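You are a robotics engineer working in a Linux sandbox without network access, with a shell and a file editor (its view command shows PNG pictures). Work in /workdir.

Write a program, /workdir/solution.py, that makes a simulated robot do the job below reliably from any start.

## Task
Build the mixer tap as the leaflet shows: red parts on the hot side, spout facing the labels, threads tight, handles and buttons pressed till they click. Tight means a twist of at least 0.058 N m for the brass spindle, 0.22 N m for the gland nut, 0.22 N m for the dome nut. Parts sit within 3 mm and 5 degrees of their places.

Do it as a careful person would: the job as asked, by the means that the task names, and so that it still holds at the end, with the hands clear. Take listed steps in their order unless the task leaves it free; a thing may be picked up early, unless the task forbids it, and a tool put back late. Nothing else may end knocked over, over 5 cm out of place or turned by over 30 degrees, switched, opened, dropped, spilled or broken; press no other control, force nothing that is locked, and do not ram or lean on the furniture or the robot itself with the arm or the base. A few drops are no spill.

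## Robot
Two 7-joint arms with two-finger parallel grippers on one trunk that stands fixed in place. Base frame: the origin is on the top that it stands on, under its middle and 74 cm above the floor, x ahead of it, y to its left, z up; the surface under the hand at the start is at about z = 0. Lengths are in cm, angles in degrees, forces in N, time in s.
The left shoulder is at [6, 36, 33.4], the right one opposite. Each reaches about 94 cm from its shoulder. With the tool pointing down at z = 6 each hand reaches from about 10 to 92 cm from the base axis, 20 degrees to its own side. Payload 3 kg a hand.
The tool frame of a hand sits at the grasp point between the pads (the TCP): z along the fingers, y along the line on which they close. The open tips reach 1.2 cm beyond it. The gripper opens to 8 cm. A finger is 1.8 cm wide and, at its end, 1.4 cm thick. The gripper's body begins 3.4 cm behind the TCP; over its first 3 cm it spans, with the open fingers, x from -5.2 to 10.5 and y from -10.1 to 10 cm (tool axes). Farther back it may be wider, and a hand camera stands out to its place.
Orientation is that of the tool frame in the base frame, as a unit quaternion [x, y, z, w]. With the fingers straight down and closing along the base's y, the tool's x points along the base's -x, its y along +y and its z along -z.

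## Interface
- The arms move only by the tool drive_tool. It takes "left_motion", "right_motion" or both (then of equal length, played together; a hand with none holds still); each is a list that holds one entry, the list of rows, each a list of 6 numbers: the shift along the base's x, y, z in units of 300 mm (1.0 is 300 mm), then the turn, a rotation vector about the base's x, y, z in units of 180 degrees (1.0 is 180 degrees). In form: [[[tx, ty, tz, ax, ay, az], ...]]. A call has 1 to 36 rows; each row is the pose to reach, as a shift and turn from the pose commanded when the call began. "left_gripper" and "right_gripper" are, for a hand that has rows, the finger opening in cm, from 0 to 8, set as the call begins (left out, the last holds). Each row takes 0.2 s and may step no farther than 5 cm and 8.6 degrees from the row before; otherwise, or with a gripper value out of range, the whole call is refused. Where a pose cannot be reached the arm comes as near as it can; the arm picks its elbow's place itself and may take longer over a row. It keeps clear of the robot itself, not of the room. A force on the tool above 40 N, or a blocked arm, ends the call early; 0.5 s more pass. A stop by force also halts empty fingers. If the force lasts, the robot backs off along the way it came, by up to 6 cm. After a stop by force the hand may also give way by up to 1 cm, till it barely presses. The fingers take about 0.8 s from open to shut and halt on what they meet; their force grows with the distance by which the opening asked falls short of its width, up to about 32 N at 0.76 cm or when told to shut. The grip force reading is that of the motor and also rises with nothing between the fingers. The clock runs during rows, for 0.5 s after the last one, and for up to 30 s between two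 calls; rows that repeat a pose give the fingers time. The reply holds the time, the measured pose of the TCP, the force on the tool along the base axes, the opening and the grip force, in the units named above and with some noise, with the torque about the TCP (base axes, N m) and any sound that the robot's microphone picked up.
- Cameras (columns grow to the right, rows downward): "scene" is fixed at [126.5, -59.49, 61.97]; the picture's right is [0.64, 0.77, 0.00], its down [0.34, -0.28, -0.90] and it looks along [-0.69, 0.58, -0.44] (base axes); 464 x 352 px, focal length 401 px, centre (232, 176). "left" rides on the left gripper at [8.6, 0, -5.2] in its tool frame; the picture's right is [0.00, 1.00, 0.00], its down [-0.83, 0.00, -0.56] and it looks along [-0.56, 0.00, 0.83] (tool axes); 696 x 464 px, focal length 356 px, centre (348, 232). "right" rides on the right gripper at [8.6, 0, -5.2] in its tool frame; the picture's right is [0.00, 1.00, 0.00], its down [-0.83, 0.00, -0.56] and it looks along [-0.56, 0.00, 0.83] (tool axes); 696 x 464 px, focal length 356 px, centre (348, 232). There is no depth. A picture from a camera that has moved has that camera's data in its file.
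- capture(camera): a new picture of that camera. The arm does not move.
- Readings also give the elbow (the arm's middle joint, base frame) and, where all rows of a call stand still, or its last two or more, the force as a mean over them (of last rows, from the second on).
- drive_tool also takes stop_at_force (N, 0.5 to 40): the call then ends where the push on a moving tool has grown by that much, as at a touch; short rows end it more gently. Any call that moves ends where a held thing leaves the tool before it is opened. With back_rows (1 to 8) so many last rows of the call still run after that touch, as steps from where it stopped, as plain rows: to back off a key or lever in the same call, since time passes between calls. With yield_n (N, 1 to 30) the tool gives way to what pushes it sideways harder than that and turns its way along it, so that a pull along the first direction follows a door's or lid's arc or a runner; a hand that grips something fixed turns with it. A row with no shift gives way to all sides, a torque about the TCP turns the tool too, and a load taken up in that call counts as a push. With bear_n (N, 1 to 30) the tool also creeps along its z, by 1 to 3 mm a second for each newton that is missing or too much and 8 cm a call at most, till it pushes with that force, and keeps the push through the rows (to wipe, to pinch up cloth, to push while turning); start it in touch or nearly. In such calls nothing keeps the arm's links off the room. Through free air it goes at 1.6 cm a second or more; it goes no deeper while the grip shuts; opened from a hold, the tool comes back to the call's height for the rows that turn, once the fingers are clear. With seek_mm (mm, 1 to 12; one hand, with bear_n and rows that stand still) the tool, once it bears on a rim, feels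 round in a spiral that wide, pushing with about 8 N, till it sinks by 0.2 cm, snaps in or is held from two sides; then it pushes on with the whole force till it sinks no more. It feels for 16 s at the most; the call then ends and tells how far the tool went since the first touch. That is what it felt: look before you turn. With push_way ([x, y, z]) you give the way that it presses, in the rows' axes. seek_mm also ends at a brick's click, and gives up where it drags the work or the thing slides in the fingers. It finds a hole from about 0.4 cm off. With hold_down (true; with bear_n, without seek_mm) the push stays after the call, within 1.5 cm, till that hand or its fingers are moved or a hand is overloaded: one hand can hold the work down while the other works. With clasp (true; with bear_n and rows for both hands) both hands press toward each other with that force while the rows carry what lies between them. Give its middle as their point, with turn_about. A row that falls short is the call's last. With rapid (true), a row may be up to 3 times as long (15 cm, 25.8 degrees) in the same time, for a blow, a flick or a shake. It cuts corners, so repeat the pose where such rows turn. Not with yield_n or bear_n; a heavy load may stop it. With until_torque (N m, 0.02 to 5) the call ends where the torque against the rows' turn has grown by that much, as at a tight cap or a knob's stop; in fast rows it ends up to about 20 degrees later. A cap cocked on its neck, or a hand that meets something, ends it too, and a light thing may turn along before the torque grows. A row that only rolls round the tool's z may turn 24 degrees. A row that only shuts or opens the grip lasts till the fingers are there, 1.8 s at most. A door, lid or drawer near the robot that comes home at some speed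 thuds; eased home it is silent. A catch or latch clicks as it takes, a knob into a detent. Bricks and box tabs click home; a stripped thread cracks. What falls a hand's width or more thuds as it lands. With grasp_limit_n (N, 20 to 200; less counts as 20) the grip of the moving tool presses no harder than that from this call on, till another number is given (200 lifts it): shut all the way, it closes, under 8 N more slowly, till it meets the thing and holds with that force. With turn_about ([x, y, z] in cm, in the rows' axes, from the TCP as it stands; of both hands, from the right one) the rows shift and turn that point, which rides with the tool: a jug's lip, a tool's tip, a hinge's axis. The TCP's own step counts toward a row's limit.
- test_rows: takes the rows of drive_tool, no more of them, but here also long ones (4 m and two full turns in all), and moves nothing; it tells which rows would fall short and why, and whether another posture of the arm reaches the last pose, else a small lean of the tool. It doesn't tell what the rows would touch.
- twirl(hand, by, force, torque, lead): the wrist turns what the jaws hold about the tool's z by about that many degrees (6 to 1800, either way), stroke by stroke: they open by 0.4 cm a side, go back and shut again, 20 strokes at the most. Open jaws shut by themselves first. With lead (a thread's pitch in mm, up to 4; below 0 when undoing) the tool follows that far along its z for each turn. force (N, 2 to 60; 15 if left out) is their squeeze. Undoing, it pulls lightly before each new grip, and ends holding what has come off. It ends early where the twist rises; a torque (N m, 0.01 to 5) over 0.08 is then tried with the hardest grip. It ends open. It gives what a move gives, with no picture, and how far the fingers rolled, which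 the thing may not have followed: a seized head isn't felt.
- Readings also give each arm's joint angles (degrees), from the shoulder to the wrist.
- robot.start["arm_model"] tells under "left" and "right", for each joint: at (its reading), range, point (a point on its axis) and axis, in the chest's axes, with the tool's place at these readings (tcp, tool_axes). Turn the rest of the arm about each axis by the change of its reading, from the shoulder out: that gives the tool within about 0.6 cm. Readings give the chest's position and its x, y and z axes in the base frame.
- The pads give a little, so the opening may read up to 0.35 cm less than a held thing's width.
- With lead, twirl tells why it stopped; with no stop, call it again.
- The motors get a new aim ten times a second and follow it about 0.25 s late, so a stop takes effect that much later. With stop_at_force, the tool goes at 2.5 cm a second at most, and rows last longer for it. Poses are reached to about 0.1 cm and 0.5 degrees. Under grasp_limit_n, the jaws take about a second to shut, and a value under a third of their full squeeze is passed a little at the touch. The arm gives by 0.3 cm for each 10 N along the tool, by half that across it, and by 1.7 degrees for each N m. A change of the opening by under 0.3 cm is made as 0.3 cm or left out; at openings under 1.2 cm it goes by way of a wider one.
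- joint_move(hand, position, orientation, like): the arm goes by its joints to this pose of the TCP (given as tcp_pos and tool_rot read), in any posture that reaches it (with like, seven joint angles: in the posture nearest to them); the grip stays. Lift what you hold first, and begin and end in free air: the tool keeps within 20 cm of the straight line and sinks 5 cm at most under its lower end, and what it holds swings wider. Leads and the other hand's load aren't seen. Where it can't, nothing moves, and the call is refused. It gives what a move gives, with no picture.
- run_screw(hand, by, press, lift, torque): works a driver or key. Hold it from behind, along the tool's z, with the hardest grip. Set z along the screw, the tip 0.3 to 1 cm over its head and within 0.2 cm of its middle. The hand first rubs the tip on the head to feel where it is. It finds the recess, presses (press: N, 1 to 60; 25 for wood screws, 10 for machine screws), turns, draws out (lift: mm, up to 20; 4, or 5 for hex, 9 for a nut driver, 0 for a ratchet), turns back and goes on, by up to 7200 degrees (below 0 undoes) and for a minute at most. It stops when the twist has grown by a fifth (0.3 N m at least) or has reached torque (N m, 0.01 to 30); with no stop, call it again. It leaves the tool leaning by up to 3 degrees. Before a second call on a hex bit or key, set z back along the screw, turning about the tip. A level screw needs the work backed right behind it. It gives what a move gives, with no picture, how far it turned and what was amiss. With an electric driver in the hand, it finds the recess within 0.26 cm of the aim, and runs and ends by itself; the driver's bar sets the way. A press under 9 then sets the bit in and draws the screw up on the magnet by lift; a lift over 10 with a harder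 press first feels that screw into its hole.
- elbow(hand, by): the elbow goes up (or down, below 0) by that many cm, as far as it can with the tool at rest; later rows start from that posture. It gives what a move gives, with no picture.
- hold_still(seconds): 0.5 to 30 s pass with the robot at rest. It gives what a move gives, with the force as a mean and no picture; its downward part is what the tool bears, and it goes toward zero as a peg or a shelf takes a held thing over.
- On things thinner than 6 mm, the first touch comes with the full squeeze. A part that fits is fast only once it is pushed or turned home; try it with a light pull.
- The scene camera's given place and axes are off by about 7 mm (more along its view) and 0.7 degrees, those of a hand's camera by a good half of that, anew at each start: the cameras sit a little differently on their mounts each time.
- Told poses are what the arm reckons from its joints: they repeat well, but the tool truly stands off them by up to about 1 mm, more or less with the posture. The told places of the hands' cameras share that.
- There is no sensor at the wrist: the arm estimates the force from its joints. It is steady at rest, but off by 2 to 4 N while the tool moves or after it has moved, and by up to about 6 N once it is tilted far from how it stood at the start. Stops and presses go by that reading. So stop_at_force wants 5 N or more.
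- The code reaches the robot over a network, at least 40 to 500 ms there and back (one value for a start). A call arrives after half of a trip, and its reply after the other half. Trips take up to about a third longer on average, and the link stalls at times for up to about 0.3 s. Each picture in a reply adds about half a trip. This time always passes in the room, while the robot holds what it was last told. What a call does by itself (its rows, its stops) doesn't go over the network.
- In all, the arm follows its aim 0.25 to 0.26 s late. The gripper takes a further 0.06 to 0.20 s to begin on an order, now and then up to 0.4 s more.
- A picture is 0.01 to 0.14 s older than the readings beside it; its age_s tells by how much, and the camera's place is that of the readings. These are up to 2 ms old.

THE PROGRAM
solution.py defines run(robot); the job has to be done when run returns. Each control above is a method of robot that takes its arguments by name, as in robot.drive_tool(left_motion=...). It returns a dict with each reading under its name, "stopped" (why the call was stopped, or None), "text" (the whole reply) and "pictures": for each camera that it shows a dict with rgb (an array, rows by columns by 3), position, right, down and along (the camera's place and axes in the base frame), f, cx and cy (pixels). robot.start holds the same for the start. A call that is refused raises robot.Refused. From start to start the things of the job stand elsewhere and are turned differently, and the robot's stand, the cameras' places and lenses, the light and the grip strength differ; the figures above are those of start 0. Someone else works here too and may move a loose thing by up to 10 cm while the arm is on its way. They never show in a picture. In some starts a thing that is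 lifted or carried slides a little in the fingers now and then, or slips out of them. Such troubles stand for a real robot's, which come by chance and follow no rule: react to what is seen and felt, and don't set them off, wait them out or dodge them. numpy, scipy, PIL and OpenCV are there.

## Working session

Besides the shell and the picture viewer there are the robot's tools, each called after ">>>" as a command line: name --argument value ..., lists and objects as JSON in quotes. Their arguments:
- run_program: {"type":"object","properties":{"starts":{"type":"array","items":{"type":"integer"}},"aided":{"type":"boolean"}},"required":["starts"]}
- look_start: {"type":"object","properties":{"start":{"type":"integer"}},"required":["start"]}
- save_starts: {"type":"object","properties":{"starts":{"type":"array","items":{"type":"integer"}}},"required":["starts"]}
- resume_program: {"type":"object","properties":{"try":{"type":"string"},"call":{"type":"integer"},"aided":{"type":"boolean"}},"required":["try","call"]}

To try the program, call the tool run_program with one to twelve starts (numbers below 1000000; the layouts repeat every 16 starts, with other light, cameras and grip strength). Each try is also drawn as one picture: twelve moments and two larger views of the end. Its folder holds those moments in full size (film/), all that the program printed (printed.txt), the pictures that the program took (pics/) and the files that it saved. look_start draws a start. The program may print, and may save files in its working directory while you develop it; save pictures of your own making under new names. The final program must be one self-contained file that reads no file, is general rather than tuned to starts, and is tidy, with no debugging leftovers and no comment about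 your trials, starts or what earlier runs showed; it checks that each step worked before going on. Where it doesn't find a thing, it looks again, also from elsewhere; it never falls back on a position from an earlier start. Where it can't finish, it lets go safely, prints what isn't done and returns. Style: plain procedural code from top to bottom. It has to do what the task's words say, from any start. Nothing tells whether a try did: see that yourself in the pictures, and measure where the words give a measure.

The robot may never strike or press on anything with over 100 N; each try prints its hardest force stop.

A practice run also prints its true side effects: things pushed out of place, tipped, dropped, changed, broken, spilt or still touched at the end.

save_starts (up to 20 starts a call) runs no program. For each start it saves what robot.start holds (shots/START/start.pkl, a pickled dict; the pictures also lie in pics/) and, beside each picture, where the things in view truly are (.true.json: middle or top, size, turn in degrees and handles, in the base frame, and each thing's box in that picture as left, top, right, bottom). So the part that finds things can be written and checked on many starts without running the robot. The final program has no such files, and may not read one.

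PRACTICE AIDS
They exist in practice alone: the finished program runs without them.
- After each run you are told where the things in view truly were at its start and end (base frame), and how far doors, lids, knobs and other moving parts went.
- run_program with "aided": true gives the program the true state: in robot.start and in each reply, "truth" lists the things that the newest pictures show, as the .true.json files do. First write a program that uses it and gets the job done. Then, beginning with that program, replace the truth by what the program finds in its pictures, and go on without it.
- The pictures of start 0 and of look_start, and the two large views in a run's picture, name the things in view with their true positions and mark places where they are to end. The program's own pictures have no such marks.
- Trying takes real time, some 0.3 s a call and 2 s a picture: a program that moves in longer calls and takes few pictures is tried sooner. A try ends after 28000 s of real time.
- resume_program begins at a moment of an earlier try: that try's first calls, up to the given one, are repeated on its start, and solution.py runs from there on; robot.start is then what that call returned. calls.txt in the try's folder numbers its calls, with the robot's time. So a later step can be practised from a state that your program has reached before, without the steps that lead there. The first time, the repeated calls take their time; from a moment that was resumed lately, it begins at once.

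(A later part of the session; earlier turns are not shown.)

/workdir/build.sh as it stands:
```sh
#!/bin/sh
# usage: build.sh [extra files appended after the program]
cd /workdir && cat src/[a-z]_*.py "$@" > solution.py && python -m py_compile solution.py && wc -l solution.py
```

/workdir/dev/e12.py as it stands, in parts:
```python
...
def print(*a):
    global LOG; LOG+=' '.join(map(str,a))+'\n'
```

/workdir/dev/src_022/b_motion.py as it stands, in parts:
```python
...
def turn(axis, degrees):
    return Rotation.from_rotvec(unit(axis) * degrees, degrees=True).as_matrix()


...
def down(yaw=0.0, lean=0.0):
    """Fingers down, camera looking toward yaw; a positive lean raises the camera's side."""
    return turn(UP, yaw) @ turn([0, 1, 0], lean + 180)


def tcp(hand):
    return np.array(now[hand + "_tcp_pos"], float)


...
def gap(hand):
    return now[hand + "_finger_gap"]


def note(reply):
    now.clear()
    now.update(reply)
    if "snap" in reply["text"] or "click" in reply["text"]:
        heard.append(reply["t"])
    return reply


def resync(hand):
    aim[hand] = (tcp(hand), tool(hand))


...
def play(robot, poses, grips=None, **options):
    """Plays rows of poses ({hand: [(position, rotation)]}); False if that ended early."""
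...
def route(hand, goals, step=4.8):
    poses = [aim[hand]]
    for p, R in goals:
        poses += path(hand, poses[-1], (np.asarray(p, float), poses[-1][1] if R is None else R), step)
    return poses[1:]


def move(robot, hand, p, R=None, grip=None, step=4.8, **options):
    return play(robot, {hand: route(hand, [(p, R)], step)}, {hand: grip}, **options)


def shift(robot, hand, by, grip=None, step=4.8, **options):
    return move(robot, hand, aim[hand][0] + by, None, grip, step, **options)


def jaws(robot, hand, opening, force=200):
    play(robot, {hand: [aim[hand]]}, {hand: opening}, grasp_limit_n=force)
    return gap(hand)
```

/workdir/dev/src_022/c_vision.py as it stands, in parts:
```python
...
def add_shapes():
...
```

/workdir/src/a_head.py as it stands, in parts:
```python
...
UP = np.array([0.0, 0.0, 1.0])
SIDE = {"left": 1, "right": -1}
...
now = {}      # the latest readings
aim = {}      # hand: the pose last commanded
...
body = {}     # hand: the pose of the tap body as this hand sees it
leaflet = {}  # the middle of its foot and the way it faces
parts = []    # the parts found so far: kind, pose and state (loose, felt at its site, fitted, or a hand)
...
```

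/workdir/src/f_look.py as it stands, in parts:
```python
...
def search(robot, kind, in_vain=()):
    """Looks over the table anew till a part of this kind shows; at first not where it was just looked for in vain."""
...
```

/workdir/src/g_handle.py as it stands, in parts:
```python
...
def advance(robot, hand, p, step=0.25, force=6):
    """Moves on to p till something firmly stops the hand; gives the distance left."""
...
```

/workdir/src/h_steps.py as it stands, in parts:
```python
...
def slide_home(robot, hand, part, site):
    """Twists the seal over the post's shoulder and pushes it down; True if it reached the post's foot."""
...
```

```bash
cd /workdir && cat > dev/x2.py <<'EOF'


LOG = []
def say(*a):
    LOG.append(' '.join(x if isinstance(x, str) else np.array2string(np.asarray(x, float), precision=2, suppress_small=True, separator=',') for x in a))
def tru(robot, name, near):
    t = robot.capture(camera='right')['truth']; t = t['things'] if isinstance(t, dict) else t
    return min((q for q in t if name in q['name']), key=lambda q: np.linalg.norm(np.subtract(q['centre'], near)), default=dict(centre=[0, 0, 0], tilt=-1))
def run(robot):
    try: go(robot)
    finally: open('log.txt', 'w').write('\n'.join(LOG) + '\n')
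def go(robot):
    add_shapes(); note(robot.start); h = 'right'
    for k in SIDE: resync(k)
    t = robot.start['truth']; t = t['things'] if isinstance(t, dict) else t
    b = next(q for q in t if 'seal' in q['name']); Y0 = b['centre'][1] + 34
    rng = np.random.default_rng(int(robot.start['pictures']['scene']['rgb'].sum()))
    move(robot, 'left', [50, 40, 35])
    G = lambda: now[h + '_grasp_force']
    def over(p, grip=None):
        play(robot, {h: route(h, [(aim[h][0] * [1, 1, 0] + UP * 14, None)] * 2 + [(p * [1, 1, 0] + UP * 14, down(0))] * 2 + [(p + UP * 4, down(0))], 3.5)}, {h: grip})
    def up(z, step, **o):
        n = 0
        while n < 3 and not move(robot, h, aim[h][0] * [1, 1, 0] + UP * z, step=step, **o): n += 1
        return n
    def seen(name):
        q = tru(robot, name, tcp(h)); return np.subtract(q['centre'], tcp(h)), q['tilt'], np.array(q['centre'])
    s = np.array([67, Y0 - 34, 1.95]); over(s, 4.6)
    V = [(2.2, 3.17, 200, 4.0), (2.2, 3.17, 200, 1.5), (2.2, 3.17, 200, 0.4), (2.2, 3.05, 200, 4.0), (2.2, 3.3, 200, 4.0), (2.2, 3.17, 20, 4.0), (2.55, 3.17, 200, 4.0), (2.2, 3.05, 20, 0.4)]
    order = [V[k] for k in rng.permutation(len(V))] + [V[k] for k in rng.permutation(len(V))] + [(2.55, 0, 20, 0.4), (2.2, 3.17, 200, 4.0)]
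    for k, (z, w, lim, step) in enumerate(order):
        advance(robot, h, s * [1, 1, 0] + UP * z, step=0.5); g0 = jaws(robot, h, w, lim); f0 = G()
        n = up(6.2, step, **(dict(stop_at_force=15) if step < 1 else {}))
        d, tilt, c = seen('seal')
        say('A z %.2f w %.2f lim %d step %.1f: g0 %.2f/%.0fN gap %.2f/%.1fN below %.2f tilt %d stops %d' % (z, w, lim, step, g0, f0, gap(h), G(), -d[2], tilt, n))
        if k == len(order) - 1 and d[2] > -1.6: break
        if d[2] > -1.6:
            if w == 0: jaws(robot, h, 3.17)
            advance(robot, h, s + UP * (0.3 - d[2]), step=0.5)
        jaws(robot, h, 4.6)
        if tilt > 20 or np.linalg.norm((c - s)[:2]) > 0.5: say('off the stand', c); break
    X = np.array([(x, Y0 + y, 0.9) for x in range(48, 72) for y in range(-34, -16)], float)
    def free(*taken):
        P = [(np.array(q['centre']), 8 if 'spout' in q['name'] and 'seal' not in q['name'] else 3) for q in t if 'centre' in q and max(q['size']) < 20] + [(p, 3) for p in taken]
        return X[np.argmax(np.min([np.linalg.norm((X - p)[:, :2], axis=1) - r for p, r in P], 0))]
    def trials(name, half, wide, variants):
        for w, lim, back in [variants[k] for k in rng.permutation(len(variants))]:
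            jaws(robot, h, wide); up(5, 2); d, tilt, c = seen(name)
            if tilt > 15 or abs(c[2] - 0.9 - half) > 0.2: say(name, 'lies badly', c, tilt); return
            move(robot, h, c * [1, 1, 0] + UP * 4 + [*rng.normal(0, 0.07, 2), 0]); advance(robot, h, aim[h][0] * [1, 1, 0] + UP * 1.8, step=0.4)
            z0 = tcp(h)[2]
            if back is None: play(robot, {h: [aim[h]] * 2}, {h: w}, grasp_limit_n=lim, bear_n=4); resync(h)
            else:
                if back: shift(robot, h, UP * back)
                jaws(robot, h, w, lim)
            g0, f0, z1, F = gap(h), G(), tcp(h)[2], now[h + '_force'][2]
            n = up(4.6, 0.4, stop_at_force=15); n += up(12, 3.5); n += up(5, 3.5)
            d, tilt, c = seen(name)
            say('B', name, 'w %.2f lim %d back %s: z %.2f %.2f F %.0f g0 %.2f/%.1fN gap %.2f/%.1fN below %.2f tilt %d stops %d' % (w, lim, back, z0, z1, F, g0, f0, gap(h), G(), -d[2], tilt, n))
            if d[2] > -1.6: advance(robot, h, aim[h][0] * [1, 1, 0] + UP * 2.15, step=0.4)
        jaws(robot, h, wide); up(5, 2)
        jaws(robot, h, 2.6); say('empty 2.6 %.2f/%.1fN' % (gap(h), G()))
    spots_ = [free()]
    if d[2] > -1.6: over(spots_[0]); advance(robot, h, spots_[0] + UP * 1.3, step=0.5)
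    trials('seal', 0.25, 4.6, [(w, 200, back) for w in (3.17, 2.9, 2.6) for back in (0, 0.08)] + [(0, 20, 0)])
    for name, s, half, variants in (('packing', np.array([59.5, Y0 - 34, 1.9]), 0.4, [(w, 200, back) for w in (2.05, 1.85, 1.6) for back in (0, 0.08)] + [(0, 20, 0)]),
                                    ('washer', np.array([67, Y0 - 27.5, 2.1]), 0.1, [(0, 20, back) for back in (0, 0, -0.08, -0.08, -0.16, -0.16, None, None)])):
        over(s, 3.5); advance(robot, h, s + UP * 0.65, step=0.5); jaws(robot, h, 0, 20); up(5, 0.4, stop_at_force=15)
        spots_.append(free(*spots_)); over(spots_[-1]); advance(robot, h, spots_[-1] + UP * 1.3, step=0.5)
        trials(name, half, 3.5, variants)
EOF
./build.sh dev/x2.py
```

```text
1517 solution.py
```

>>> run_program --starts '[49,52,53,55,50,54]' --aided true

```text
start 49: the program ran to its end; ended at 356 s after 320 calls; force stops 5, the hardest at 59 N; side effects: none; picture: runs/024_start49/film.png
truly, at the start (base frame, cm): red jumper valve middle [70.3, 5.9, 2.5], turned 110.0 degrees; brass washer middle [67.0, -28.5, 2.2], turned 90.0 degrees; cone packing middle [59.5, -35.0, 2.3], turned 90.0 degrees; black jumper valve middle [70.9, -25.2, 2.5], turned -85.0 degrees; brass washer middle [67.0, 26.5, 2.2], turned 90.0 degrees; cone packing middle [59.5, 33.0, 2.3], turned 90.0 degrees; spout seal middle [67.0, -35.0, 2.2], turned 90.0 degrees; swivel spout middle [69.1, -5.9, 2.9], turned 3.0 degrees; brass spindle middle [40.9, -35.7, 1.7], turned 24.0 degrees; gland nut middle [54.5, -30.4, 2.0], turned 84.0 degrees; fluted handle middle [47.2, -37.7, 2.6], turned -100.0 degrees; red index button middle [63.9, 13.4, 1.7], turned -96.0 degrees; brass spindle middle [42.6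, 17.2, 1.7], turned -174.0 degrees; gland nut middle [48.8, 24.7, 2.0], turned 10.0 degrees; fluted handle middle [35.3, 29.0, 1.7], turned 38.0 degrees; blue index button middle [48.7, -28.4, 1.7], turned -151.0 degrees
truly, at the end (base frame, cm): red jumper valve middle [70.3, 5.9, 2.5], turned 110.0 degrees; brass washer middle [48.0, -20.0, 1.0], turned 90.0 degrees; cone packing middle [64.7, -19.9, 1.3], turned 88.0 degrees; black jumper valve middle [70.8, -25.2, 2.5], turned -85.0 degrees; brass washer middle [67.0, 26.5, 2.2], turned 90.0 degrees; cone packing middle [59.5, 33.0, 2.3], turned 90.0 degrees; spout seal middle [56.0, -18.1, 1.8], turned 74.0 degrees; swivel spout middle [69.1, -6.0, 2.9], turned 3.0 degrees; brass spindle middle [40.8, -35.7, 1.7], turned 24.0 degrees; gland nut middle [54.4, -30.4, 2.0], turned 84.0 degrees; fluted handle middle [47.1, -37.7, 2.6], turned -100.0 degrees; red index button middle [63.9, 13.4, 1.7], turned -96.0 degrees; brass spindle middle [42.6, 17.2, 1.7], turned -174.0 degrees; gland nut middle [48.8, 24.7, 2.0], turned 10.0 degrees; fluted handle middle [35.3, 29.0, 1.7], turned 38.0 degrees; blue index button middle [48.6, -28.4, 1.7], turned -151.0 degrees

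start 52: the program ran to its end; ended at 396 s after 350 calls; force stops 4, the hardest at 49 N; side effects: none; picture: runs/024_start52/film.png
truly, at the start (base frame, cm): red jumper valve middle [45.2, 8.8, 2.5], turned -135.0 degrees; brass washer middle [67.0, -38.5, 2.2], turned 90.0 degrees; cone packing middle [59.5, -45.0, 2.3], turned 90.0 degrees; black jumper valve middle [63.1, -39.8, 2.5], turned -85.0 degrees; brass washer middle [67.0, 16.5, 2.2], turned 90.0 degrees; cone packing middle [59.5, 23.0, 2.3], turned 90.0 degrees; spout seal middle [67.0, -45.0, 2.2], turned 90.0 degrees; swivel spout middle [69.4, -21.6, 2.4], turned -120.0 degrees; brass spindle middle [72.0, -36.4, 1.3], turned 91.0 degrees; gland nut middle [63.8, -32.0, 2.0], turned -30.0 degrees; fluted handle middle [53.6, -42.9, 2.6], turned -96.0 degrees; red index button middle [40.6, 5.8, 1.7], turned -154.0 degrees; brass spindle middle [62.6, 7.4, 1.7], turned 115.0 degrees; gland nut middle [69.8, 1.0, 2.0], turned -10.0 degrees; fluted handle middle [47.1, 24.4, 2.6], turned 46.0 degrees; blue index button middle [44.5, -48.9, 1.7], turned 120.0 degrees
truly, at the end (base frame, cm): red jumper valve middle [45.2, 8.8, 2.5], turned -135.0 degrees; brass washer middle [47.7, -37.3, 1.0], turned 91.0 degrees; black jumper valve middle [63.1, -39.7, 2.5], turned -85.0 degrees; brass washer middle [67.0, 16.5, 2.2], turned 90.0 degrees; cone packing middle [59.5, 23.0, 2.3], turned 90.0 degrees; spout seal middle [52.9, -32.5, 1.2], turned 103.0 degrees; swivel spout middle [69.3, -21.6, 2.4], turned -120.0 degrees; brass spindle middle [72.0, -36.3, 1.3], turned 89.0 degrees; gland nut middle [63.8, -31.8, 2.0], turned -30.0 degrees; fluted handle middle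 [53.6, -42.7, 2.6], turned -96.0 degrees; red index button middle [40.5, 5.8, 1.7], turned -153.0 degrees; brass spindle middle [62.6, 7.4, 1.7], turned 116.0 degrees; gland nut middle [69.7, 1.1, 2.0], turned -10.0 degrees; fluted handle middle [47.1, 24.4, 2.6], turned 46.0 degrees; blue index button middle [44.5, -48.8, 1.7], turned 118.0 degrees; dome nut middle [67.5, 28.2, 1.5], turned -87.0 degrees

start 53: the program ran to its end; ended at 307 s after 251 calls; force stops 2, the hardest at 40 N; side effects: none; picture: runs/024_start53/film.png
truly, at the start (base frame, cm): red jumper valve middle [46.2, 15.0, 2.5], turned -55.0 degrees; brass washer middle [67.0, -33.5, 2.2], turned 90.0 degrees; cone packing middle [59.5, -40.0, 2.3], turned 90.0 degrees; black jumper valve middle [52.2, -29.5, 2.5], turned 135.0 degrees; brass washer middle [67.0, 21.5, 2.2], turned 90.0 degrees; cone packing middle [59.5, 28.0, 2.3], turned 90.0 degrees; spout seal middle [67.0, -40.0, 2.2], turned 90.0 degrees; swivel spout middle [69.3, -9.5, 2.5], turned 60.0 degrees; brass spindle middle [42.0, -30.5, 1.7], turned -154.0 degrees; gland nut middle [57.8, -31.6, 2.0], turned 57.0 degrees; fluted handle middle [42.0, -43.6, 2.6], turned 138.0 degrees; red index button middle [60.7, 21.5, 1.7], turned 175.0 degrees; brass spindle middle [70.9, 20.3, 1.7], turned 161.0 degrees; gland nut middle [53.5, 21.1, 2.0], turned -54.0 degrees; fluted handle middle [45.2, 28.1, 2.6], turned 153.0 degrees; blue index button middle [53.3, -42.6, 1.7], turned -7.0 degrees
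truly, at the end (base frame, cm): red jumper valve middle [46.2, 15.0, 2.5], turned -55.0 degrees; brass washer middle [47.9, -36.3, 1.0], turned 90.0 degrees; cone packing middle [70.7, -26.3, 1.3], turned 96.0 degrees; black jumper valve middle [52.2, -29.5, 2.5], turned 135.0 degrees; brass washer middle [67.0, 21.5, 2.2], turned 90.0 degrees; cone packing middle [59.5, 28.0, 2.3], turned 90.0 degrees; spout seal middle [67.2, -39.1, 2.1], turned 84.0 degrees; swivel spout middle [69.3, -9.5, 2.5], turned 60.0 degrees; brass spindle middle [42.0, -30.5, 1.7], turned -153.0 degrees; gland nut middle [57.8, -31.6, 2.0], turned 57.0 degrees; fluted handle middle [42.0, -43.6, 2.6], turned 138.0 degrees; red index button middle [60.7, 21.5, 1.7], turned 175.0 degrees; brass spindle middle [70.9, 20.3, 1.7], turned 161.0 degrees; gland nut middle [53.5, 21.1, 2.0], turned -54.0 degrees; fluted handle middle [45.2, 28.1, 2.6], turned 153.0 degrees; blue index button middle [53.3, -42.6, 1.7], turned -7.0 degrees

start 55: the program ran to its end; ended at 181 s after 149 calls; force stops 0; side effects: none; picture: runs/024_start55/film.png
truly, at the start (base frame, cm): brass washer middle [67.0, -33.5, 2.2], turned 90.0 degrees; cone packing middle [59.5, -40.0, 2.3], turned 90.0 degrees; black jumper valve middle [71.4, -27.7, 2.5], turned 154.0 degrees; brass washer middle [67.0, 21.5, 2.2], turned 90.0 degrees; cone packing middle [59.5, 28.0, 2.3], turned 90.0 degrees; spout seal middle [67.0, -40.0, 2.2], turned 90.0 degrees; swivel spout middle [67.3, -10.6, 2.4], turned -110.0 degrees; brass spindle middle [40.8, -33.5, 1.7], turned -82.0 degrees; gland nut middle [60.7, -30.0, 2.0], turned 34.0 degrees; fluted handle middle [49.5, -35.2, 2.6], turned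 5.0 degrees; red index button middle [64.5, 10.1, 1.7], turned 93.0 degrees; gland nut middle [70.2, 9.0, 2.0], turned 125.0 degrees; fluted handle middle [42.6, 28.3, 2.6], turned 34.0 degrees; blue index button middle [45.2, -42.7, 1.7], turned 157.0 degrees; dome nut middle [54.5, 23.5, 1.9], turned 153.0 degrees; mixer body middle [50.5, -6.0, 5.9], turned 90.0 degrees
truly, at the end (base frame, cm): brass washer middle [64.1, -23.0, 1.0], turned 89.0 degrees; cone packing middle [55.3, -22.0, 2.0], turned 94.0 degrees; black jumper valve middle [71.3, -27.7, 2.5], turned 154.0 degrees; brass washer middle [67.0, 21.5, 2.2], turned 90.0 degrees; cone packing middle [59.5, 28.0, 2.3], turned 90.0 degrees; spout seal middle [67.6, -39.4, 2.1], turned 75.0 degrees; swivel spout middle [67.3, -10.6, 2.4], turned -110.0 degrees; brass spindle middle [40.7, -33.4, 1.7], turned -82.0 degrees; gland nut middle [60.6, -30.0, 2.0], turned 34.0 degrees; fluted handle middle [49.4, -35.2, 2.6], turned 5.0 degrees; red index button middle [64.5, 10.1, 1.7], turned 93.0 degrees; gland nut middle [70.2, 9.0, 2.0], turned 125.0 degrees; fluted handle middle [42.6, 28.3, 2.6], turned 34.0 degrees; blue index button middle [45.1, -42.7, 1.7], turned 157.0 degrees; dome nut middle [54.5, 23.5, 1.9], turned 153.0 degrees; tap board middle [55.5, -6.0, 1.6], turned 90.0 degrees

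start 50: the program ran to its end; ended at 510 s after 426 calls; force stops 1, the hardest at 40 N; side effects: none; picture: runs/024_start50/film.png
truly, at the start (base frame, cm): red jumper valve middle [40.6, 15.4, 2.5], turned -17.0 degrees; brass washer middle [67.0, -33.5, 2.2], turned 90.0 degrees; cone packing middle [59.5, -40.0, 2.3], turned 90.0 degrees; black jumper valve middle [58.4, -35.6, 2.5], turned 86.0 degrees; brass washer middle [67.0, 21.5, 2.2], turned 90.0 degrees; cone packing middle [59.5, 28.0, 2.3], turned 90.0 degrees; spout seal middle [67.0, -40.0, 2.2], turned 90.0 degrees; swivel spout middle [60.7, -13.9, 2.9], turned -167.0 degrees; brass spindle middle [53.1, -38.1, 1.7], turned -156.0 degrees; gland nut middle [49.0, -29.3, 2.0], turned -33.0 degrees; fluted handle middle [42.3, -38.0, 2.6], turned -135.0 degrees; brass spindle middle [59.1, 7.6, 1.7], turned -113.0 degrees; gland nut middle [53.8, 12.9, 2.0], turned 98.0 degrees; fluted handle middle [42.0, 24.2, 2.6], turned 125.0 degrees; blue index button middle [56.6, -27.7, 1.7], turned -166.0 degrees; dome nut middle [50.0, 25.6, 1.9], turned 62.0 degrees
truly, at the end (base frame, cm): red jumper valve middle [40.6, 15.4, 2.5], turned -17.0 degrees; brass washer middle [51.0, -23.0, 1.0], turned 89.0 degrees; cone packing middle [64.1, -25.7, 1.3], turned 92.0 degrees; black jumper valve middle [58.4, -35.6, 2.5], turned 85.0 degrees; brass washer middle [67.0, 21.5, 2.2], turned 90.0 degrees; cone packing middle [59.5, 28.0, 2.3], turned 90.0 degrees; spout seal middle [70.8, -24.0, 1.2], turned 77.0 degrees; swivel spout middle [60.6, -13.7, 2.9], turned -168.0 degrees; brass spindle middle [53.0, -38.1, 1.7], turned -156.0 degrees; gland nut middle [49.0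, -29.3, 2.0], turned -33.0 degrees; fluted handle middle [42.3, -38.0, 2.6], turned -135.0 degrees; brass spindle middle [59.1, 7.6, 1.7], turned -113.0 degrees; gland nut middle [53.8, 12.9, 2.0], turned 98.0 degrees; fluted handle middle [42.0, 24.2, 2.6], turned 125.0 degrees; blue index button middle [56.6, -27.7, 1.7], turned -166.0 degrees; dome nut middle [50.0, 25.6, 1.9], turned 62.0 degrees

start 54: the program ran to its end; ended at 478 s after 336 calls; force stops 2, the hardest at 66 N; side effects: none; picture: runs/024_start54/film.png
truly, at the start (base frame, cm): red jumper valve middle [52.0, 13.1, 2.5], turned 168.0 degrees; brass washer middle [67.0, -33.5, 2.2], turned 90.0 degrees; cone packing middle [59.5, -40.0, 2.3], turned 90.0 degrees; black jumper valve middle [67.0, -27.0, 2.5], turned 90.0 degrees; brass washer middle [67.0, 21.5, 2.2], turned 90.0 degrees; cone packing middle [59.5, 28.0, 2.3], turned 90.0 degrees; spout seal middle [67.0, -40.0, 2.2], turned 90.0 degrees; swivel spout middle [72.0, -11.0, 2.5], turned 29.0 degrees; brass spindle middle [47.8, -28.1, 1.7], turned 64.0 degrees; gland nut middle [61.5, -33.0, 2.0], turned 76.0 degrees; fluted handle middle [48.6, -37.1, 2.6], turned -80.0 degrees; brass spindle middle [71.8, 18.0, 1.4], turned 110.0 degrees; gland nut middle [50.6, 20.8, 2.0], turned 97.0 degrees; fluted handle middle [46.3, 28.2, 2.6], turned 5.0 degrees; blue index button middle [47.2, -43.0, 1.7], turned 130.0 degrees; dome nut middle [72.3, 9.3, 1.6], turned 125.0 degrees
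truly, at the end (base frame, cm): red jumper valve middle [52.0, 13.1, 2.5], turned 168.0 degrees; brass washer middle [50.9, -23.0, 1.0], turned 90.0 degrees; cone packing middle [53.9, -31.8, 1.3], turned -98.0 degrees; black jumper valve middle [67.0, -27.0, 2.5], turned 90.0 degrees; brass washer middle [67.0, 21.5, 2.2], turned 90.0 degrees; cone packing middle [59.5, 28.0, 2.3], turned 90.0 degrees; spout seal middle [59.3, -23.3, 1.2], turned 101.0 degrees; swivel spout middle [72.0, -11.0, 2.5], turned 29.0 degrees; brass spindle middle [47.8, -28.1, 1.7], turned 64.0 degrees; gland nut middle [61.5, -33.0, 2.0], turned 76.0 degrees; fluted handle middle [48.6, -37.1, 2.6], turned -80.0 degrees; brass spindle middle [71.9, 18.0, 1.4], turned 110.0 degrees; gland nut middle [50.6, 20.8, 2.0], turned 97.0 degrees; fluted handle middle [46.3, 28.2, 2.6], turned 5.0 degrees; blue index button middle [47.2, -43.0, 1.7], turned 130.0 degrees; dome nut middle [72.3, 9.3, 1.6], turned 124.0 degrees
```

```bash
cd /workdir; for f in runs/024_start*/log.txt; do s=$(echo $f | sed 's/.*start//; s/.log.*//'); sed "s/\$/ @$s/" $f; done > /tmp/all.txt; grep "^A" /tmp/all.txt | python -c "
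import sys,re,collections
d=collections.defaultdict(list)
for l in sys.stdin:
    k,v=l.split(':'); m=re.search(r'g0 (\S+) gap (\S+) below (\S+) tilt (\S+) stops (\d+) @(\d+)',v); d[k].append('%s:%s|%s%s'%(m[6],m[2],m[3],'t'+m[4] if int(m[4])>5 else ''))
for k in sorted(d): print(k[2:],' '.join(d[k]))
"; grep -v "^[AB]" /tmp/all.txt; grep "^B" /tmp/all.txt | sort | cut -c3- | sed 's/ lim / l/; s/ back / b/; s/ stops / s/; s/ tilt / t/; s/ below / bel/'
```

```text
z 2.20 w 3.05 lim 20 step 0.4 49:3.02/0.0N|3.98 49:3.02/1.6N|0.31 50:2.94/0.1N|4.02 50:3.04/1.7N|1.02 52:3.04/1.0N|0.47 52:3.02/2.1N|1.20 54:2.92/1.6N|0.85 54:2.89/1.7N|0.70
z 2.20 w 3.05 lim 200 step 4.0 49:2.92/1.8N|0.25 49:3.02/0.1N|4.02 50:2.97/1.2N|-0.29t13 50:2.97/4.4N|0.75 52:2.94/0.9N|0.77 52:3.02/0.1N|3.99 54:3.04/0.9N|0.98 54:3.00/2.5N|0.84 55:3.07/0.0N|4.05t32
z 2.20 w 3.17 lim 20 step 4.0 49:3.10/1.1N|0.33 49:3.06/0.7N|0.79 50:3.08/1.3N|0.39 50:3.15/2.2N|0.52 52:3.08/3.8N|0.59 52:3.02/1.9N|1.09 53:3.21/0.0N|4.04 54:3.00/1.3N|0.48t8 54:3.08/1.1N|0.43 55:2.98/1.2N|0.30
z 2.20 w 3.17 lim 200 step 0.4 49:3.20/0.1N|3.91 49:3.02/1.3N|0.20 50:3.08/1.4N|0.30 50:3.11/1.8N|0.68 52:3.17/0.2N|3.96 52:3.02/1.4N|0.88 53:3.21/0.0N|3.95 54:3.08/0.8N|0.30 54:3.08/0.7N|0.34
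z 2.20 w 3.17 lim 200 step 1.5 49:3.17/0.0N|3.94 49:3.20/0.0N|3.97 50:3.11/0.5N|0.38 50:3.11/1.0N|0.54 52:3.04/3.0N|0.72 52:3.00/1.1N|0.57 53:3.19/0.0N|3.98 54:3.08/1.1N|0.51 54:3.08/0.8N|0.73
z 2.20 w 3.17 lim 200 step 4.0 49:3.20/0.0N|4.01 49:3.02/1.4N|0.45 49:3.02/1.2N|0.39 50:3.11/1.0N|0.46 50:3.15/2.6N|0.49 50:3.15/2.4N|0.38 52:3.02/0.8N|0.47 52:3.00/0.1N|0.87 52:3.06/2.0N|0.65 53:3.19/0.1N|4.07t32 54:3.00/1.0N|0.32 54:3.12/4.7N|0.67 54:3.04/1.1N|0.48 55:3.21/0.1N|3.97
z 2.20 w 3.30 lim 200 step 4.0 49:3.20/1.4N|0.65 49:3.20/0.9N|0.65 50:3.39/3.6N|0.56 50:3.36/3.1N|0.45 52:3.29/3.8N|0.60 52:3.19/1.0N|0.83 53:3.19/1.1N|0.89 54:3.20/0.4N|0.43 54:3.28/0.4N|1.08
z 2.55 w 0.00 lim 20 step 0.4 49:1.84/18.1N|1.03 50:1.85/17.5N|0.88 52:1.77/17.6N|0.98 54:1.79/15.2N|0.98
z 2.55 w 3.17 lim 200 step 4.0 49:3.17/0.1N|3.94 49:2.99/1.4N|0.97 50:3.11/0.6N|1.09 50:3.18/3.3N|0.88 52:3.08/1.1N|0.78 52:3.06/3.0N|0.76 53:3.29/0.1N|3.99 54:3.08/0.5N|0.87 54:3.08/1.1N|0.89 55:3.19/0.0N|4.01
seal lies badly [ 56. ,-18.2,  1.8] 22. @49
empty 2.6 2.63/0.1N @49
empty 2.6 2.59/0.0N @49
empty 2.6 2.66/0.1N @50
empty 2.6 2.55/0.1N @50
empty 2.6 2.59/0.1N @50
empty 2.6 2.62/0.1N @52
packing lies badly [ 55. ,-34.1,  1.6] 15. @52
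empty 2.6 2.60/0.0N @52
off the stand [ 67.2,-39.1,  2.1] @53
seal lies badly [ 67.2,-39.1,  2.1] 32. @53
empty 2.6 2.62/0.0N @53
empty 2.6 2.60/0.0N @53
empty 2.6 2.61/0.0N @54
packing lies badly [ 53.8,-31.8,  1.3] 180. @54
empty 2.6 2.61/0.0N @54
off the stand [ 67.6,-39.4,  2.1] @55
seal lies badly [ 67.6,-39.4,  2.1] 32. @55
packing lies badly [ 56. ,-22.4,  2. ] 38. @55
empty 2.6 2.60/0.0N @55
packing w 0.00 l20 b0: z 2.14 2.15 F 1 g0 1.15/18.2N gap 1.15/19.1N bel0.95 t0 s0 @50
packing w 0.00 l20 b0: z 2.14 2.19 F 3 g0 1.15/18.4N gap 1.15/17.6N bel0.80 t0 s0 @49
packing w 0.00 l20 b0: z 2.18 2.19 F 1 g0 1.14/18.7N gap 1.14/18.9N bel0.96 t0 s0 @53
packing w 1.60 l200 b0.08: z 2.13 2.27 F 1 g0 1.62/3.3N gap 1.62/2.9N bel0.95 t0 s0 @49
packing w 1.60 l200 b0.08: z 2.14 2.24 F -0 g0 1.65/2.9N gap 1.65/3.4N bel0.93 t0 s0 @50
packing w 1.60 l200 b0.08: z 2.19 2.33 F 1 g0 1.65/2.7N gap 1.43/0.1N bel3.68 t0 s1 @53
packing w 1.60 l200 b0: z 2.12 2.12 F 5 g0 1.51/5.7N gap 1.51/4.8N bel0.80 t1 s0 @49
packing w 1.60 l200 b0: z 2.14 2.18 F 5 g0 1.54/5.2N gap 1.54/4.8N bel0.92 t0 s0 @50
packing w 1.60 l200 b0: z 2.20 2.28 F 2 g0 1.67/3.3N gap 1.67/3.3N bel1.03 t0 s0 @53
packing w 1.85 l200 b0.08: z 2.12 2.27 F 1 g0 1.61/3.8N gap 1.93/0.0N bel3.78 t0 s0 @50
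packing w 1.85 l200 b0.08: z 2.13 2.28 F 1 g0 1.66/2.6N gap 1.66/2.9N bel0.98 t2 s0 @49
packing w 1.85 l200 b0.08: z 2.20 2.34 F 2 g0 1.84/2.3N gap 1.84/1.7N bel1.01 t1 s0 @53
packing w 1.85 l200 b0: z 2.14 2.16 F 1 g0 1.87/1.8N gap 1.84/1.7N bel0.87 t0 s0 @49
packing w 1.85 l200 b0: z 2.14 2.25 F 2 g0 1.71/3.0N gap 1.71/3.2N bel0.92 t1 s0 @50
packing w 1.85 l200 b0: z 2.20 2.24 F 2 g0 1.75/2.6N gap 1.75/2.9N bel0.99 t0 s0 @53
packing w 2.05 l200 b0.08: z 2.12 2.26 F 3 g0 2.06/0.8N gap 2.06/1.0N bel1.05 t0 s0 @50
packing w 2.05 l200 b0.08: z 2.12 2.31 F 2 g0 2.09/0.5N gap 2.05/0.1N bel3.70 t0 s0 @49
packing w 2.05 l200 b0.08: z 2.20 2.34 F 2 g0 1.96/1.1N gap 1.96/1.1N bel1.10 t1 s0 @53
packing w 2.05 l200 b0: z 2.12 2.13 F -0 g0 2.02/0.4N gap 2.02/1.0N bel0.84 t0 s0 @49
packing w 2.05 l200 b0: z 2.12 2.14 F 2 g0 2.06/1.1N gap 2.06/1.3N bel0.85 t0 s0 @50
packing w 2.05 l200 b0: z 2.20 2.27 F 2 g0 1.90/1.4N gap 1.90/1.8N bel0.96 t1 s0 @53
seal w 0.00 l20 b0: z 2.12 2.15 F 2 g0 1.89/15.6N gap 1.82/18.7N bel1.02 t0 s0 @50
seal w 0.00 l20 b0: z 2.15 2.16 F 2 g0 1.79/15.5N gap 1.79/15.7N bel0.92 t0 s0 @54
seal w 0.00 l20 b0: z 2.16 2.19 F -3 g0 1.79/17.9N gap 1.77/17.5N bel0.98 t0 s0 @52
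seal w 2.60 l200 b0.08: z 2.13 2.24 F 0 g0 2.66/2.6N gap 2.66/2.6N bel1.11 t0 s0 @50
seal w 2.60 l200 b0.08: z 2.15 2.30 F 1 g0 2.65/2.5N gap 2.65/2.0N bel1.12 t0 s0 @54
seal w 2.60 l200 b0.08: z 4.46 4.52 F -2 g0 2.58/0.0N gap 2.58/0.0N bel3.75 t0 s0 @52
seal w 2.60 l200 b0: z 2.11 2.14 F 1 g0 2.48/4.0N gap 2.48/4.2N bel1.05 t0 s0 @50
seal w 2.60 l200 b0: z 2.16 2.18 F 1 g0 2.46/3.2N gap 2.46/3.2N bel0.97 t0 s0 @54
seal w 2.60 l200 b0: z 2.16 2.25 F 1 g0 2.64/2.2N gap 2.64/2.4N bel1.10 t0 s0 @52
seal w 2.90 l200 b0.08: z 2.12 2.29 F 2 g0 2.94/2.3N gap 2.87/0.1N bel3.78 t0 s0 @50
seal w 2.90 l200 b0.08: z 2.16 2.25 F -1 g0 2.72/2.2N gap 3.00/0.0N bel3.73 t0 s0 @52
seal w 2.90 l200 b0.08: z 2.16 2.25 F 0 g0 2.92/1.6N gap 2.92/1.7N bel1.07 t0 s0 @54
seal w 2.90 l200 b0: z 2.14 2.14 F 0 g0 2.90/2.6N gap 2.83/0.0N bel3.86 t0 s1 @50
seal w 2.90 l200 b0: z 2.15 2.16 F 2 g0 2.92/1.6N gap 2.92/1.3N bel0.92 t0 s0 @54
seal w 2.90 l200 b0: z 2.15 2.17 F -1 g0 2.75/2.9N gap 2.74/1.5N bel1.11 t0 s0 @52
seal w 3.17 l200 b0.08: z 2.12 2.15 F 6 g0 3.18/1.2N gap 3.15/0.1N bel3.79 t0 s0 @50
seal w 3.17 l200 b0.08: z 2.15 2.23 F 2 g0 3.20/1.3N gap 3.20/1.0N bel1.21 t0 s0 @54
seal w 3.17 l200 b0.08: z 2.15 2.25 F 3 g0 3.21/0.9N gap 3.21/0.0N bel3.78 t0 s0 @52
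seal w 3.17 l200 b0: z 2.14 2.14 F 0 g0 3.08/0.9N gap 3.08/1.2N bel1.06 t0 s0 @54
seal w 3.17 l200 b0: z 2.15 2.17 F -2 g0 3.19/1.3N gap 3.17/0.0N bel3.82 t0 s0 @52
seal w 3.17 l200 b0: z 2.15 2.17 F 2 g0 3.18/0.8N gap 3.15/0.1N bel3.86 t0 s0 @50
washer w 0.00 l20 b-0.08: z 2.14 2.14 F 2 g0 2.41/17.4N gap 2.41/17.4N bel1.19 t0 s0 @52
washer w 0.00 l20 b-0.08: z 2.14 2.14 F 2 g0 2.41/17.7N gap 2.41/17.0N bel1.15 t0 s0 @52
washer w 0.00 l20 b-0.08: z 2.17 2.17 F 2 g0 2.41/17.7N gap 2.41/17.1N bel1.18 t0 s0 @53
washer w 0.00 l20 b-0.08: z 2.18 2.18 F 3 g0 2.42/18.4N gap 2.42/18.4N bel1.20 t0 s0 @55
washer w 0.00 l20 b-0.08: z 2.18 2.18 F 3 g0 2.42/19.0N gap 2.42/18.3N bel1.16 t0 s0 @55
washer w 0.00 l20 b-0.08: z 2.18 2.18 F 4 g0 2.41/19.5N gap 2.41/18.7N bel1.15 t0 s0 @53
washer w 0.00 l20 b-0.08: z 4.23 4.28 F 5 g0 0.00/15.9N gap 0.00/15.5N bel4.00 t0 s0 @49
washer w 0.00 l20 b-0.08: z 4.36 4.33 F -0 g0 0.00/22.8N gap 0.00/22.9N bel3.97 t0 s0 @49
washer w 0.00 l20 b-0.08: z 4.38 4.39 F 6 g0 0.00/6.0N gap 0.00/6.0N bel3.96 t0 s0 @50
washer w 0.00 l20 b-0.08: z 4.38 4.44 F 6 g0 0.00/0.1N gap 0.00/0.0N bel3.96 t0 s0 @50
washer w 0.00 l20 b-0.08: z 4.39 4.44 F 2 g0 0.00/0.0N gap 0.00/0.1N bel3.98 t0 s0 @54
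washer w 0.00 l20 b-0.08: z 4.44 4.42 F 5 g0 0.00/0.0N gap 0.00/0.1N bel3.99 t0 s0 @54
washer w 0.00 l20 b-0.16: z 2.13 2.13 F 4 g0 2.41/17.4N gap 2.41/16.9N bel1.19 t0 s0 @52
washer w 0.00 l20 b-0.16: z 2.15 2.14 F 5 g0 2.41/17.4N gap 2.41/16.9N bel1.07 t0 s0 @52
washer w 0.00 l20 b-0.16: z 2.16 2.16 F 5 g0 2.41/18.0N gap 2.41/18.9N bel1.15 t0 s0 @53
washer w 0.00 l20 b-0.16: z 2.17 2.17 F 6 g0 2.41/19.2N gap 2.41/18.5N bel1.21 t0 s0 @53
washer w 0.00 l20 b-0.16: z 2.18 2.18 F 4 g0 2.42/18.1N gap 2.42/18.8N bel1.21 t0 s0 @55
washer w 0.00 l20 b-0.16: z 2.19 2.19 F 4 g0 2.42/17.9N gap 2.42/17.7N bel1.20 t0 s0 @55
washer w 0.00 l20 b-0.16: z 4.21 4.25 F 4 g0 0.00/20.2N gap 0.00/20.0N bel3.95 t0 s0 @49
washer w 0.00 l20 b-0.16: z 4.33 4.40 F 7 g0 0.00/0.0N gap 0.00/0.0N bel4.07 t0 s0 @54
washer w 0.00 l20 b-0.16: z 4.35 4.29 F 2 g0 0.00/20.9N gap 0.00/21.2N bel4.02 t0 s0 @49
washer w 0.00 l20 b-0.16: z 4.41 4.44 F 5 g0 0.00/0.1N gap 0.00/0.1N bel3.88 t0 s0 @50
washer w 0.00 l20 b-0.16: z 4.47 4.43 F 1 g0 0.00/0.0N gap 0.00/0.0N bel3.92 t0 s0 @54
washer w 0.00 l20 b-0.16: z 4.48 4.46 F 4 g0 0.00/0.0N gap 0.00/0.1N bel3.95 t0 s0 @50
washer w 0.00 l20 b0: z 2.13 2.13 F -1 g0 2.41/17.7N gap 2.41/17.6N bel1.08 t0 s0 @52
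washer w 0.00 l20 b0: z 2.14 2.14 F -2 g0 2.41/17.2N gap 2.41/17.6N bel1.15 t0 s0 @52
washer w 0.00 l20 b0: z 2.16 2.16 F 1 g0 2.41/17.5N gap 2.41/17.8N bel1.13 t0 s0 @53
washer w 0.00 l20 b0: z 2.18 2.18 F 1 g0 2.42/18.8N gap 2.42/18.1N bel1.16 t0 s0 @55
washer w 0.00 l20 b0: z 2.19 2.17 F -1 g0 2.41/18.0N gap 2.41/18.2N bel1.14 t0 s0 @53
washer w 0.00 l20 b0: z 2.19 2.19 F -1 g0 2.39/18.7N gap 2.39/18.6N bel1.19 t0 s0 @55
washer w 0.00 l20 b0: z 4.24 4.33 F 4 g0 0.00/15.7N gap 0.00/15.9N bel4.00 t0 s0 @49
washer w 0.00 l20 b0: z 4.26 4.25 F -1 g0 0.00/16.1N gap 0.00/15.5N bel4.00 t0 s0 @49
washer w 0.00 l20 b0: z 4.36 4.44 F 3 g0 0.00/0.1N gap 0.00/0.2N bel3.95 t0 s0 @54
washer w 0.00 l20 b0: z 4.40 4.44 F 4 g0 0.00/20.6N gap 0.00/20.8N bel3.91 t0 s0 @50
washer w 0.00 l20 b0: z 4.40 4.45 F 5 g0 0.00/21.1N gap 0.00/20.7N bel3.95 t0 s0 @50
washer w 0.00 l20 b0: z 4.42 4.45 F 3 g0 0.00/0.1N gap 0.00/0.1N bel3.98 t0 s0 @54
washer w 0.00 l20 bNone: z 2.15 2.13 F 6 g0 2.41/17.1N gap 2.41/17.5N bel1.16 t0 s0 @52
washer w 0.00 l20 bNone: z 2.15 2.15 F 4 g0 2.41/17.9N gap 2.41/17.8N bel1.13 t0 s0 @52
washer w 0.00 l20 bNone: z 2.16 2.16 F 4 g0 2.41/17.6N gap 2.41/16.9N bel1.11 t0 s0 @53
washer w 0.00 l20 bNone: z 2.18 2.19 F 4 g0 2.39/16.7N gap 2.42/17.1N bel1.18 t0 s0 @55
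washer w 0.00 l20 bNone: z 2.18 2.20 F 4 g0 2.42/18.3N gap 2.42/18.4N bel1.24 t0 s0 @55
washer w 0.00 l20 bNone: z 2.20 2.20 F 5 g0 2.41/17.8N gap 2.41/18.2N bel1.12 t0 s0 @53
washer w 0.00 l20 bNone: z 4.16 4.22 F 4 g0 0.00/23.0N gap 0.00/23.0N bel3.89 t0 s0 @49
washer w 0.00 l20 bNone: z 4.24 4.30 F 3 g0 0.00/20.1N gap 0.00/20.0N bel3.90 t0 s0 @49
washer w 0.00 l20 bNone: z 4.33 4.43 F 4 g0 0.00/0.1N gap 0.00/0.0N bel3.89 t0 s0 @54
washer w 0.00 l20 bNone: z 4.39 4.48 F 3 g0 0.00/0.1N gap 0.00/0.1N bel3.89 t0 s0 @50
washer w 0.00 l20 bNone: z 4.40 4.43 F 4 g0 0.00/0.0N gap 0.00/0.1N bel3.99 t0 s0 @50
washer w 0.00 l20 bNone: z 4.40 4.44 F 2 g0 0.00/0.1N gap 0.00/0.0N bel3.93 t0 s0 @54
```

```bash
cd /workdir && python - <<'EOF'
s=open('dev/x2.py').read()
i=s.index("    V = [(2.2")
s=s[:i]+'''    V = [(z, lim, step) for z in (2.35, 2.55, 2.75) for lim, step in ((20, 0.4), (200, 0.4), (20, 2.0))]
    order = [V[k] for k in rng.permutation(len(V))] + [V[k] for k in rng.permutation(len(V))][:4] + [(2.5, 20, 0.4)]
    for k, (z, lim, step) in enumerate(order):
        advance(robot, h, s * [1, 1, 0] + UP * z, step=0.5); g0 = jaws(robot, h, 0, lim); f0 = G()
        n = up(z + 2.4, step, **(dict(stop_at_force=15) if step < 1 else {}))
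        d, tilt, c = seen('seal')
        say('A z %.2f lim %d step %.1f: g0 %.2f/%.0fN gap %.2f/%.1fN below %.2f tilt %d stops %d' % (z, lim, step, g0, f0, gap(h), G(), -d[2], tilt, n), d[:2])
        if k == len(order) - 1: break
        if d[2] > -1.6:
            move(robot, h, s + UP * (1.2 - d[2]), step=0.5); jaws(robot, h, 3.1); d2 = seen('seal')[0]
            say('O gap %.2f/%.1fN slid %.2f' % (gap(h), G(), d[2] - d2[2]))
            advance(robot, h, s + UP * (0.3 - d[2]), step=0.5)
        jaws(robot, h, 4.6); d, tilt, c = seen('seal')
        if tilt > 20 or np.linalg.norm((c - s)[:2]) > 0.5: say('off the stand', c); return
    if d[2] < -1.6: return
    P = np.array([50.5, Y0, 0]); body.update(left=(P, np.eye(3)), right=(P, np.eye(3)))
    up(15, 3); move(robot, h, P + UP * 15, down(45), step=3.5)
    for k in range(5):
        off = turn(UP, rng.uniform(0, 360))[:, 0] * 0.15
        move(robot, h, P + off + UP * 12.8, step=1); advance(robot, h, P + off + UP * 10); z0 = tcp(h)[2]; d0 = seen('seal')[0]
        shift(robot, h, UP * 0.1); jaws(robot, h, 4.7); d, tilt, c = seen('seal')
        say('R touch %.2f below %.2f -> z %.2f tilt %d off' % (z0, -d0[2], c[2], tilt), (c - P)[:2])
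        if np.linalg.norm((c - P)[:2]) > 1 or c[2] < 9 or k == 4: break
        move(robot, h, P + UP * (c[2] + 0.1), step=1); jaws(robot, h, 0, 20); up(13, 0.4, stop_at_force=15)
        if gap(h) < 1: say('lost'); return
    part = dict(kind='seal', p=P + UP * 9.5, R=np.eye(3), state='felt'); parts.append(part); leaflet.update(foot=np.array([20., 0, 0]), R=np.eye(3))
    if c[2] > 6.5: say('home', str(slide_home(robot, h, part, 'post')), seen('seal')[2])
'''
open('dev/x3.py','w').write(s)
EOF
./build.sh dev/x3.py
```

```text
1502 solution.py
```

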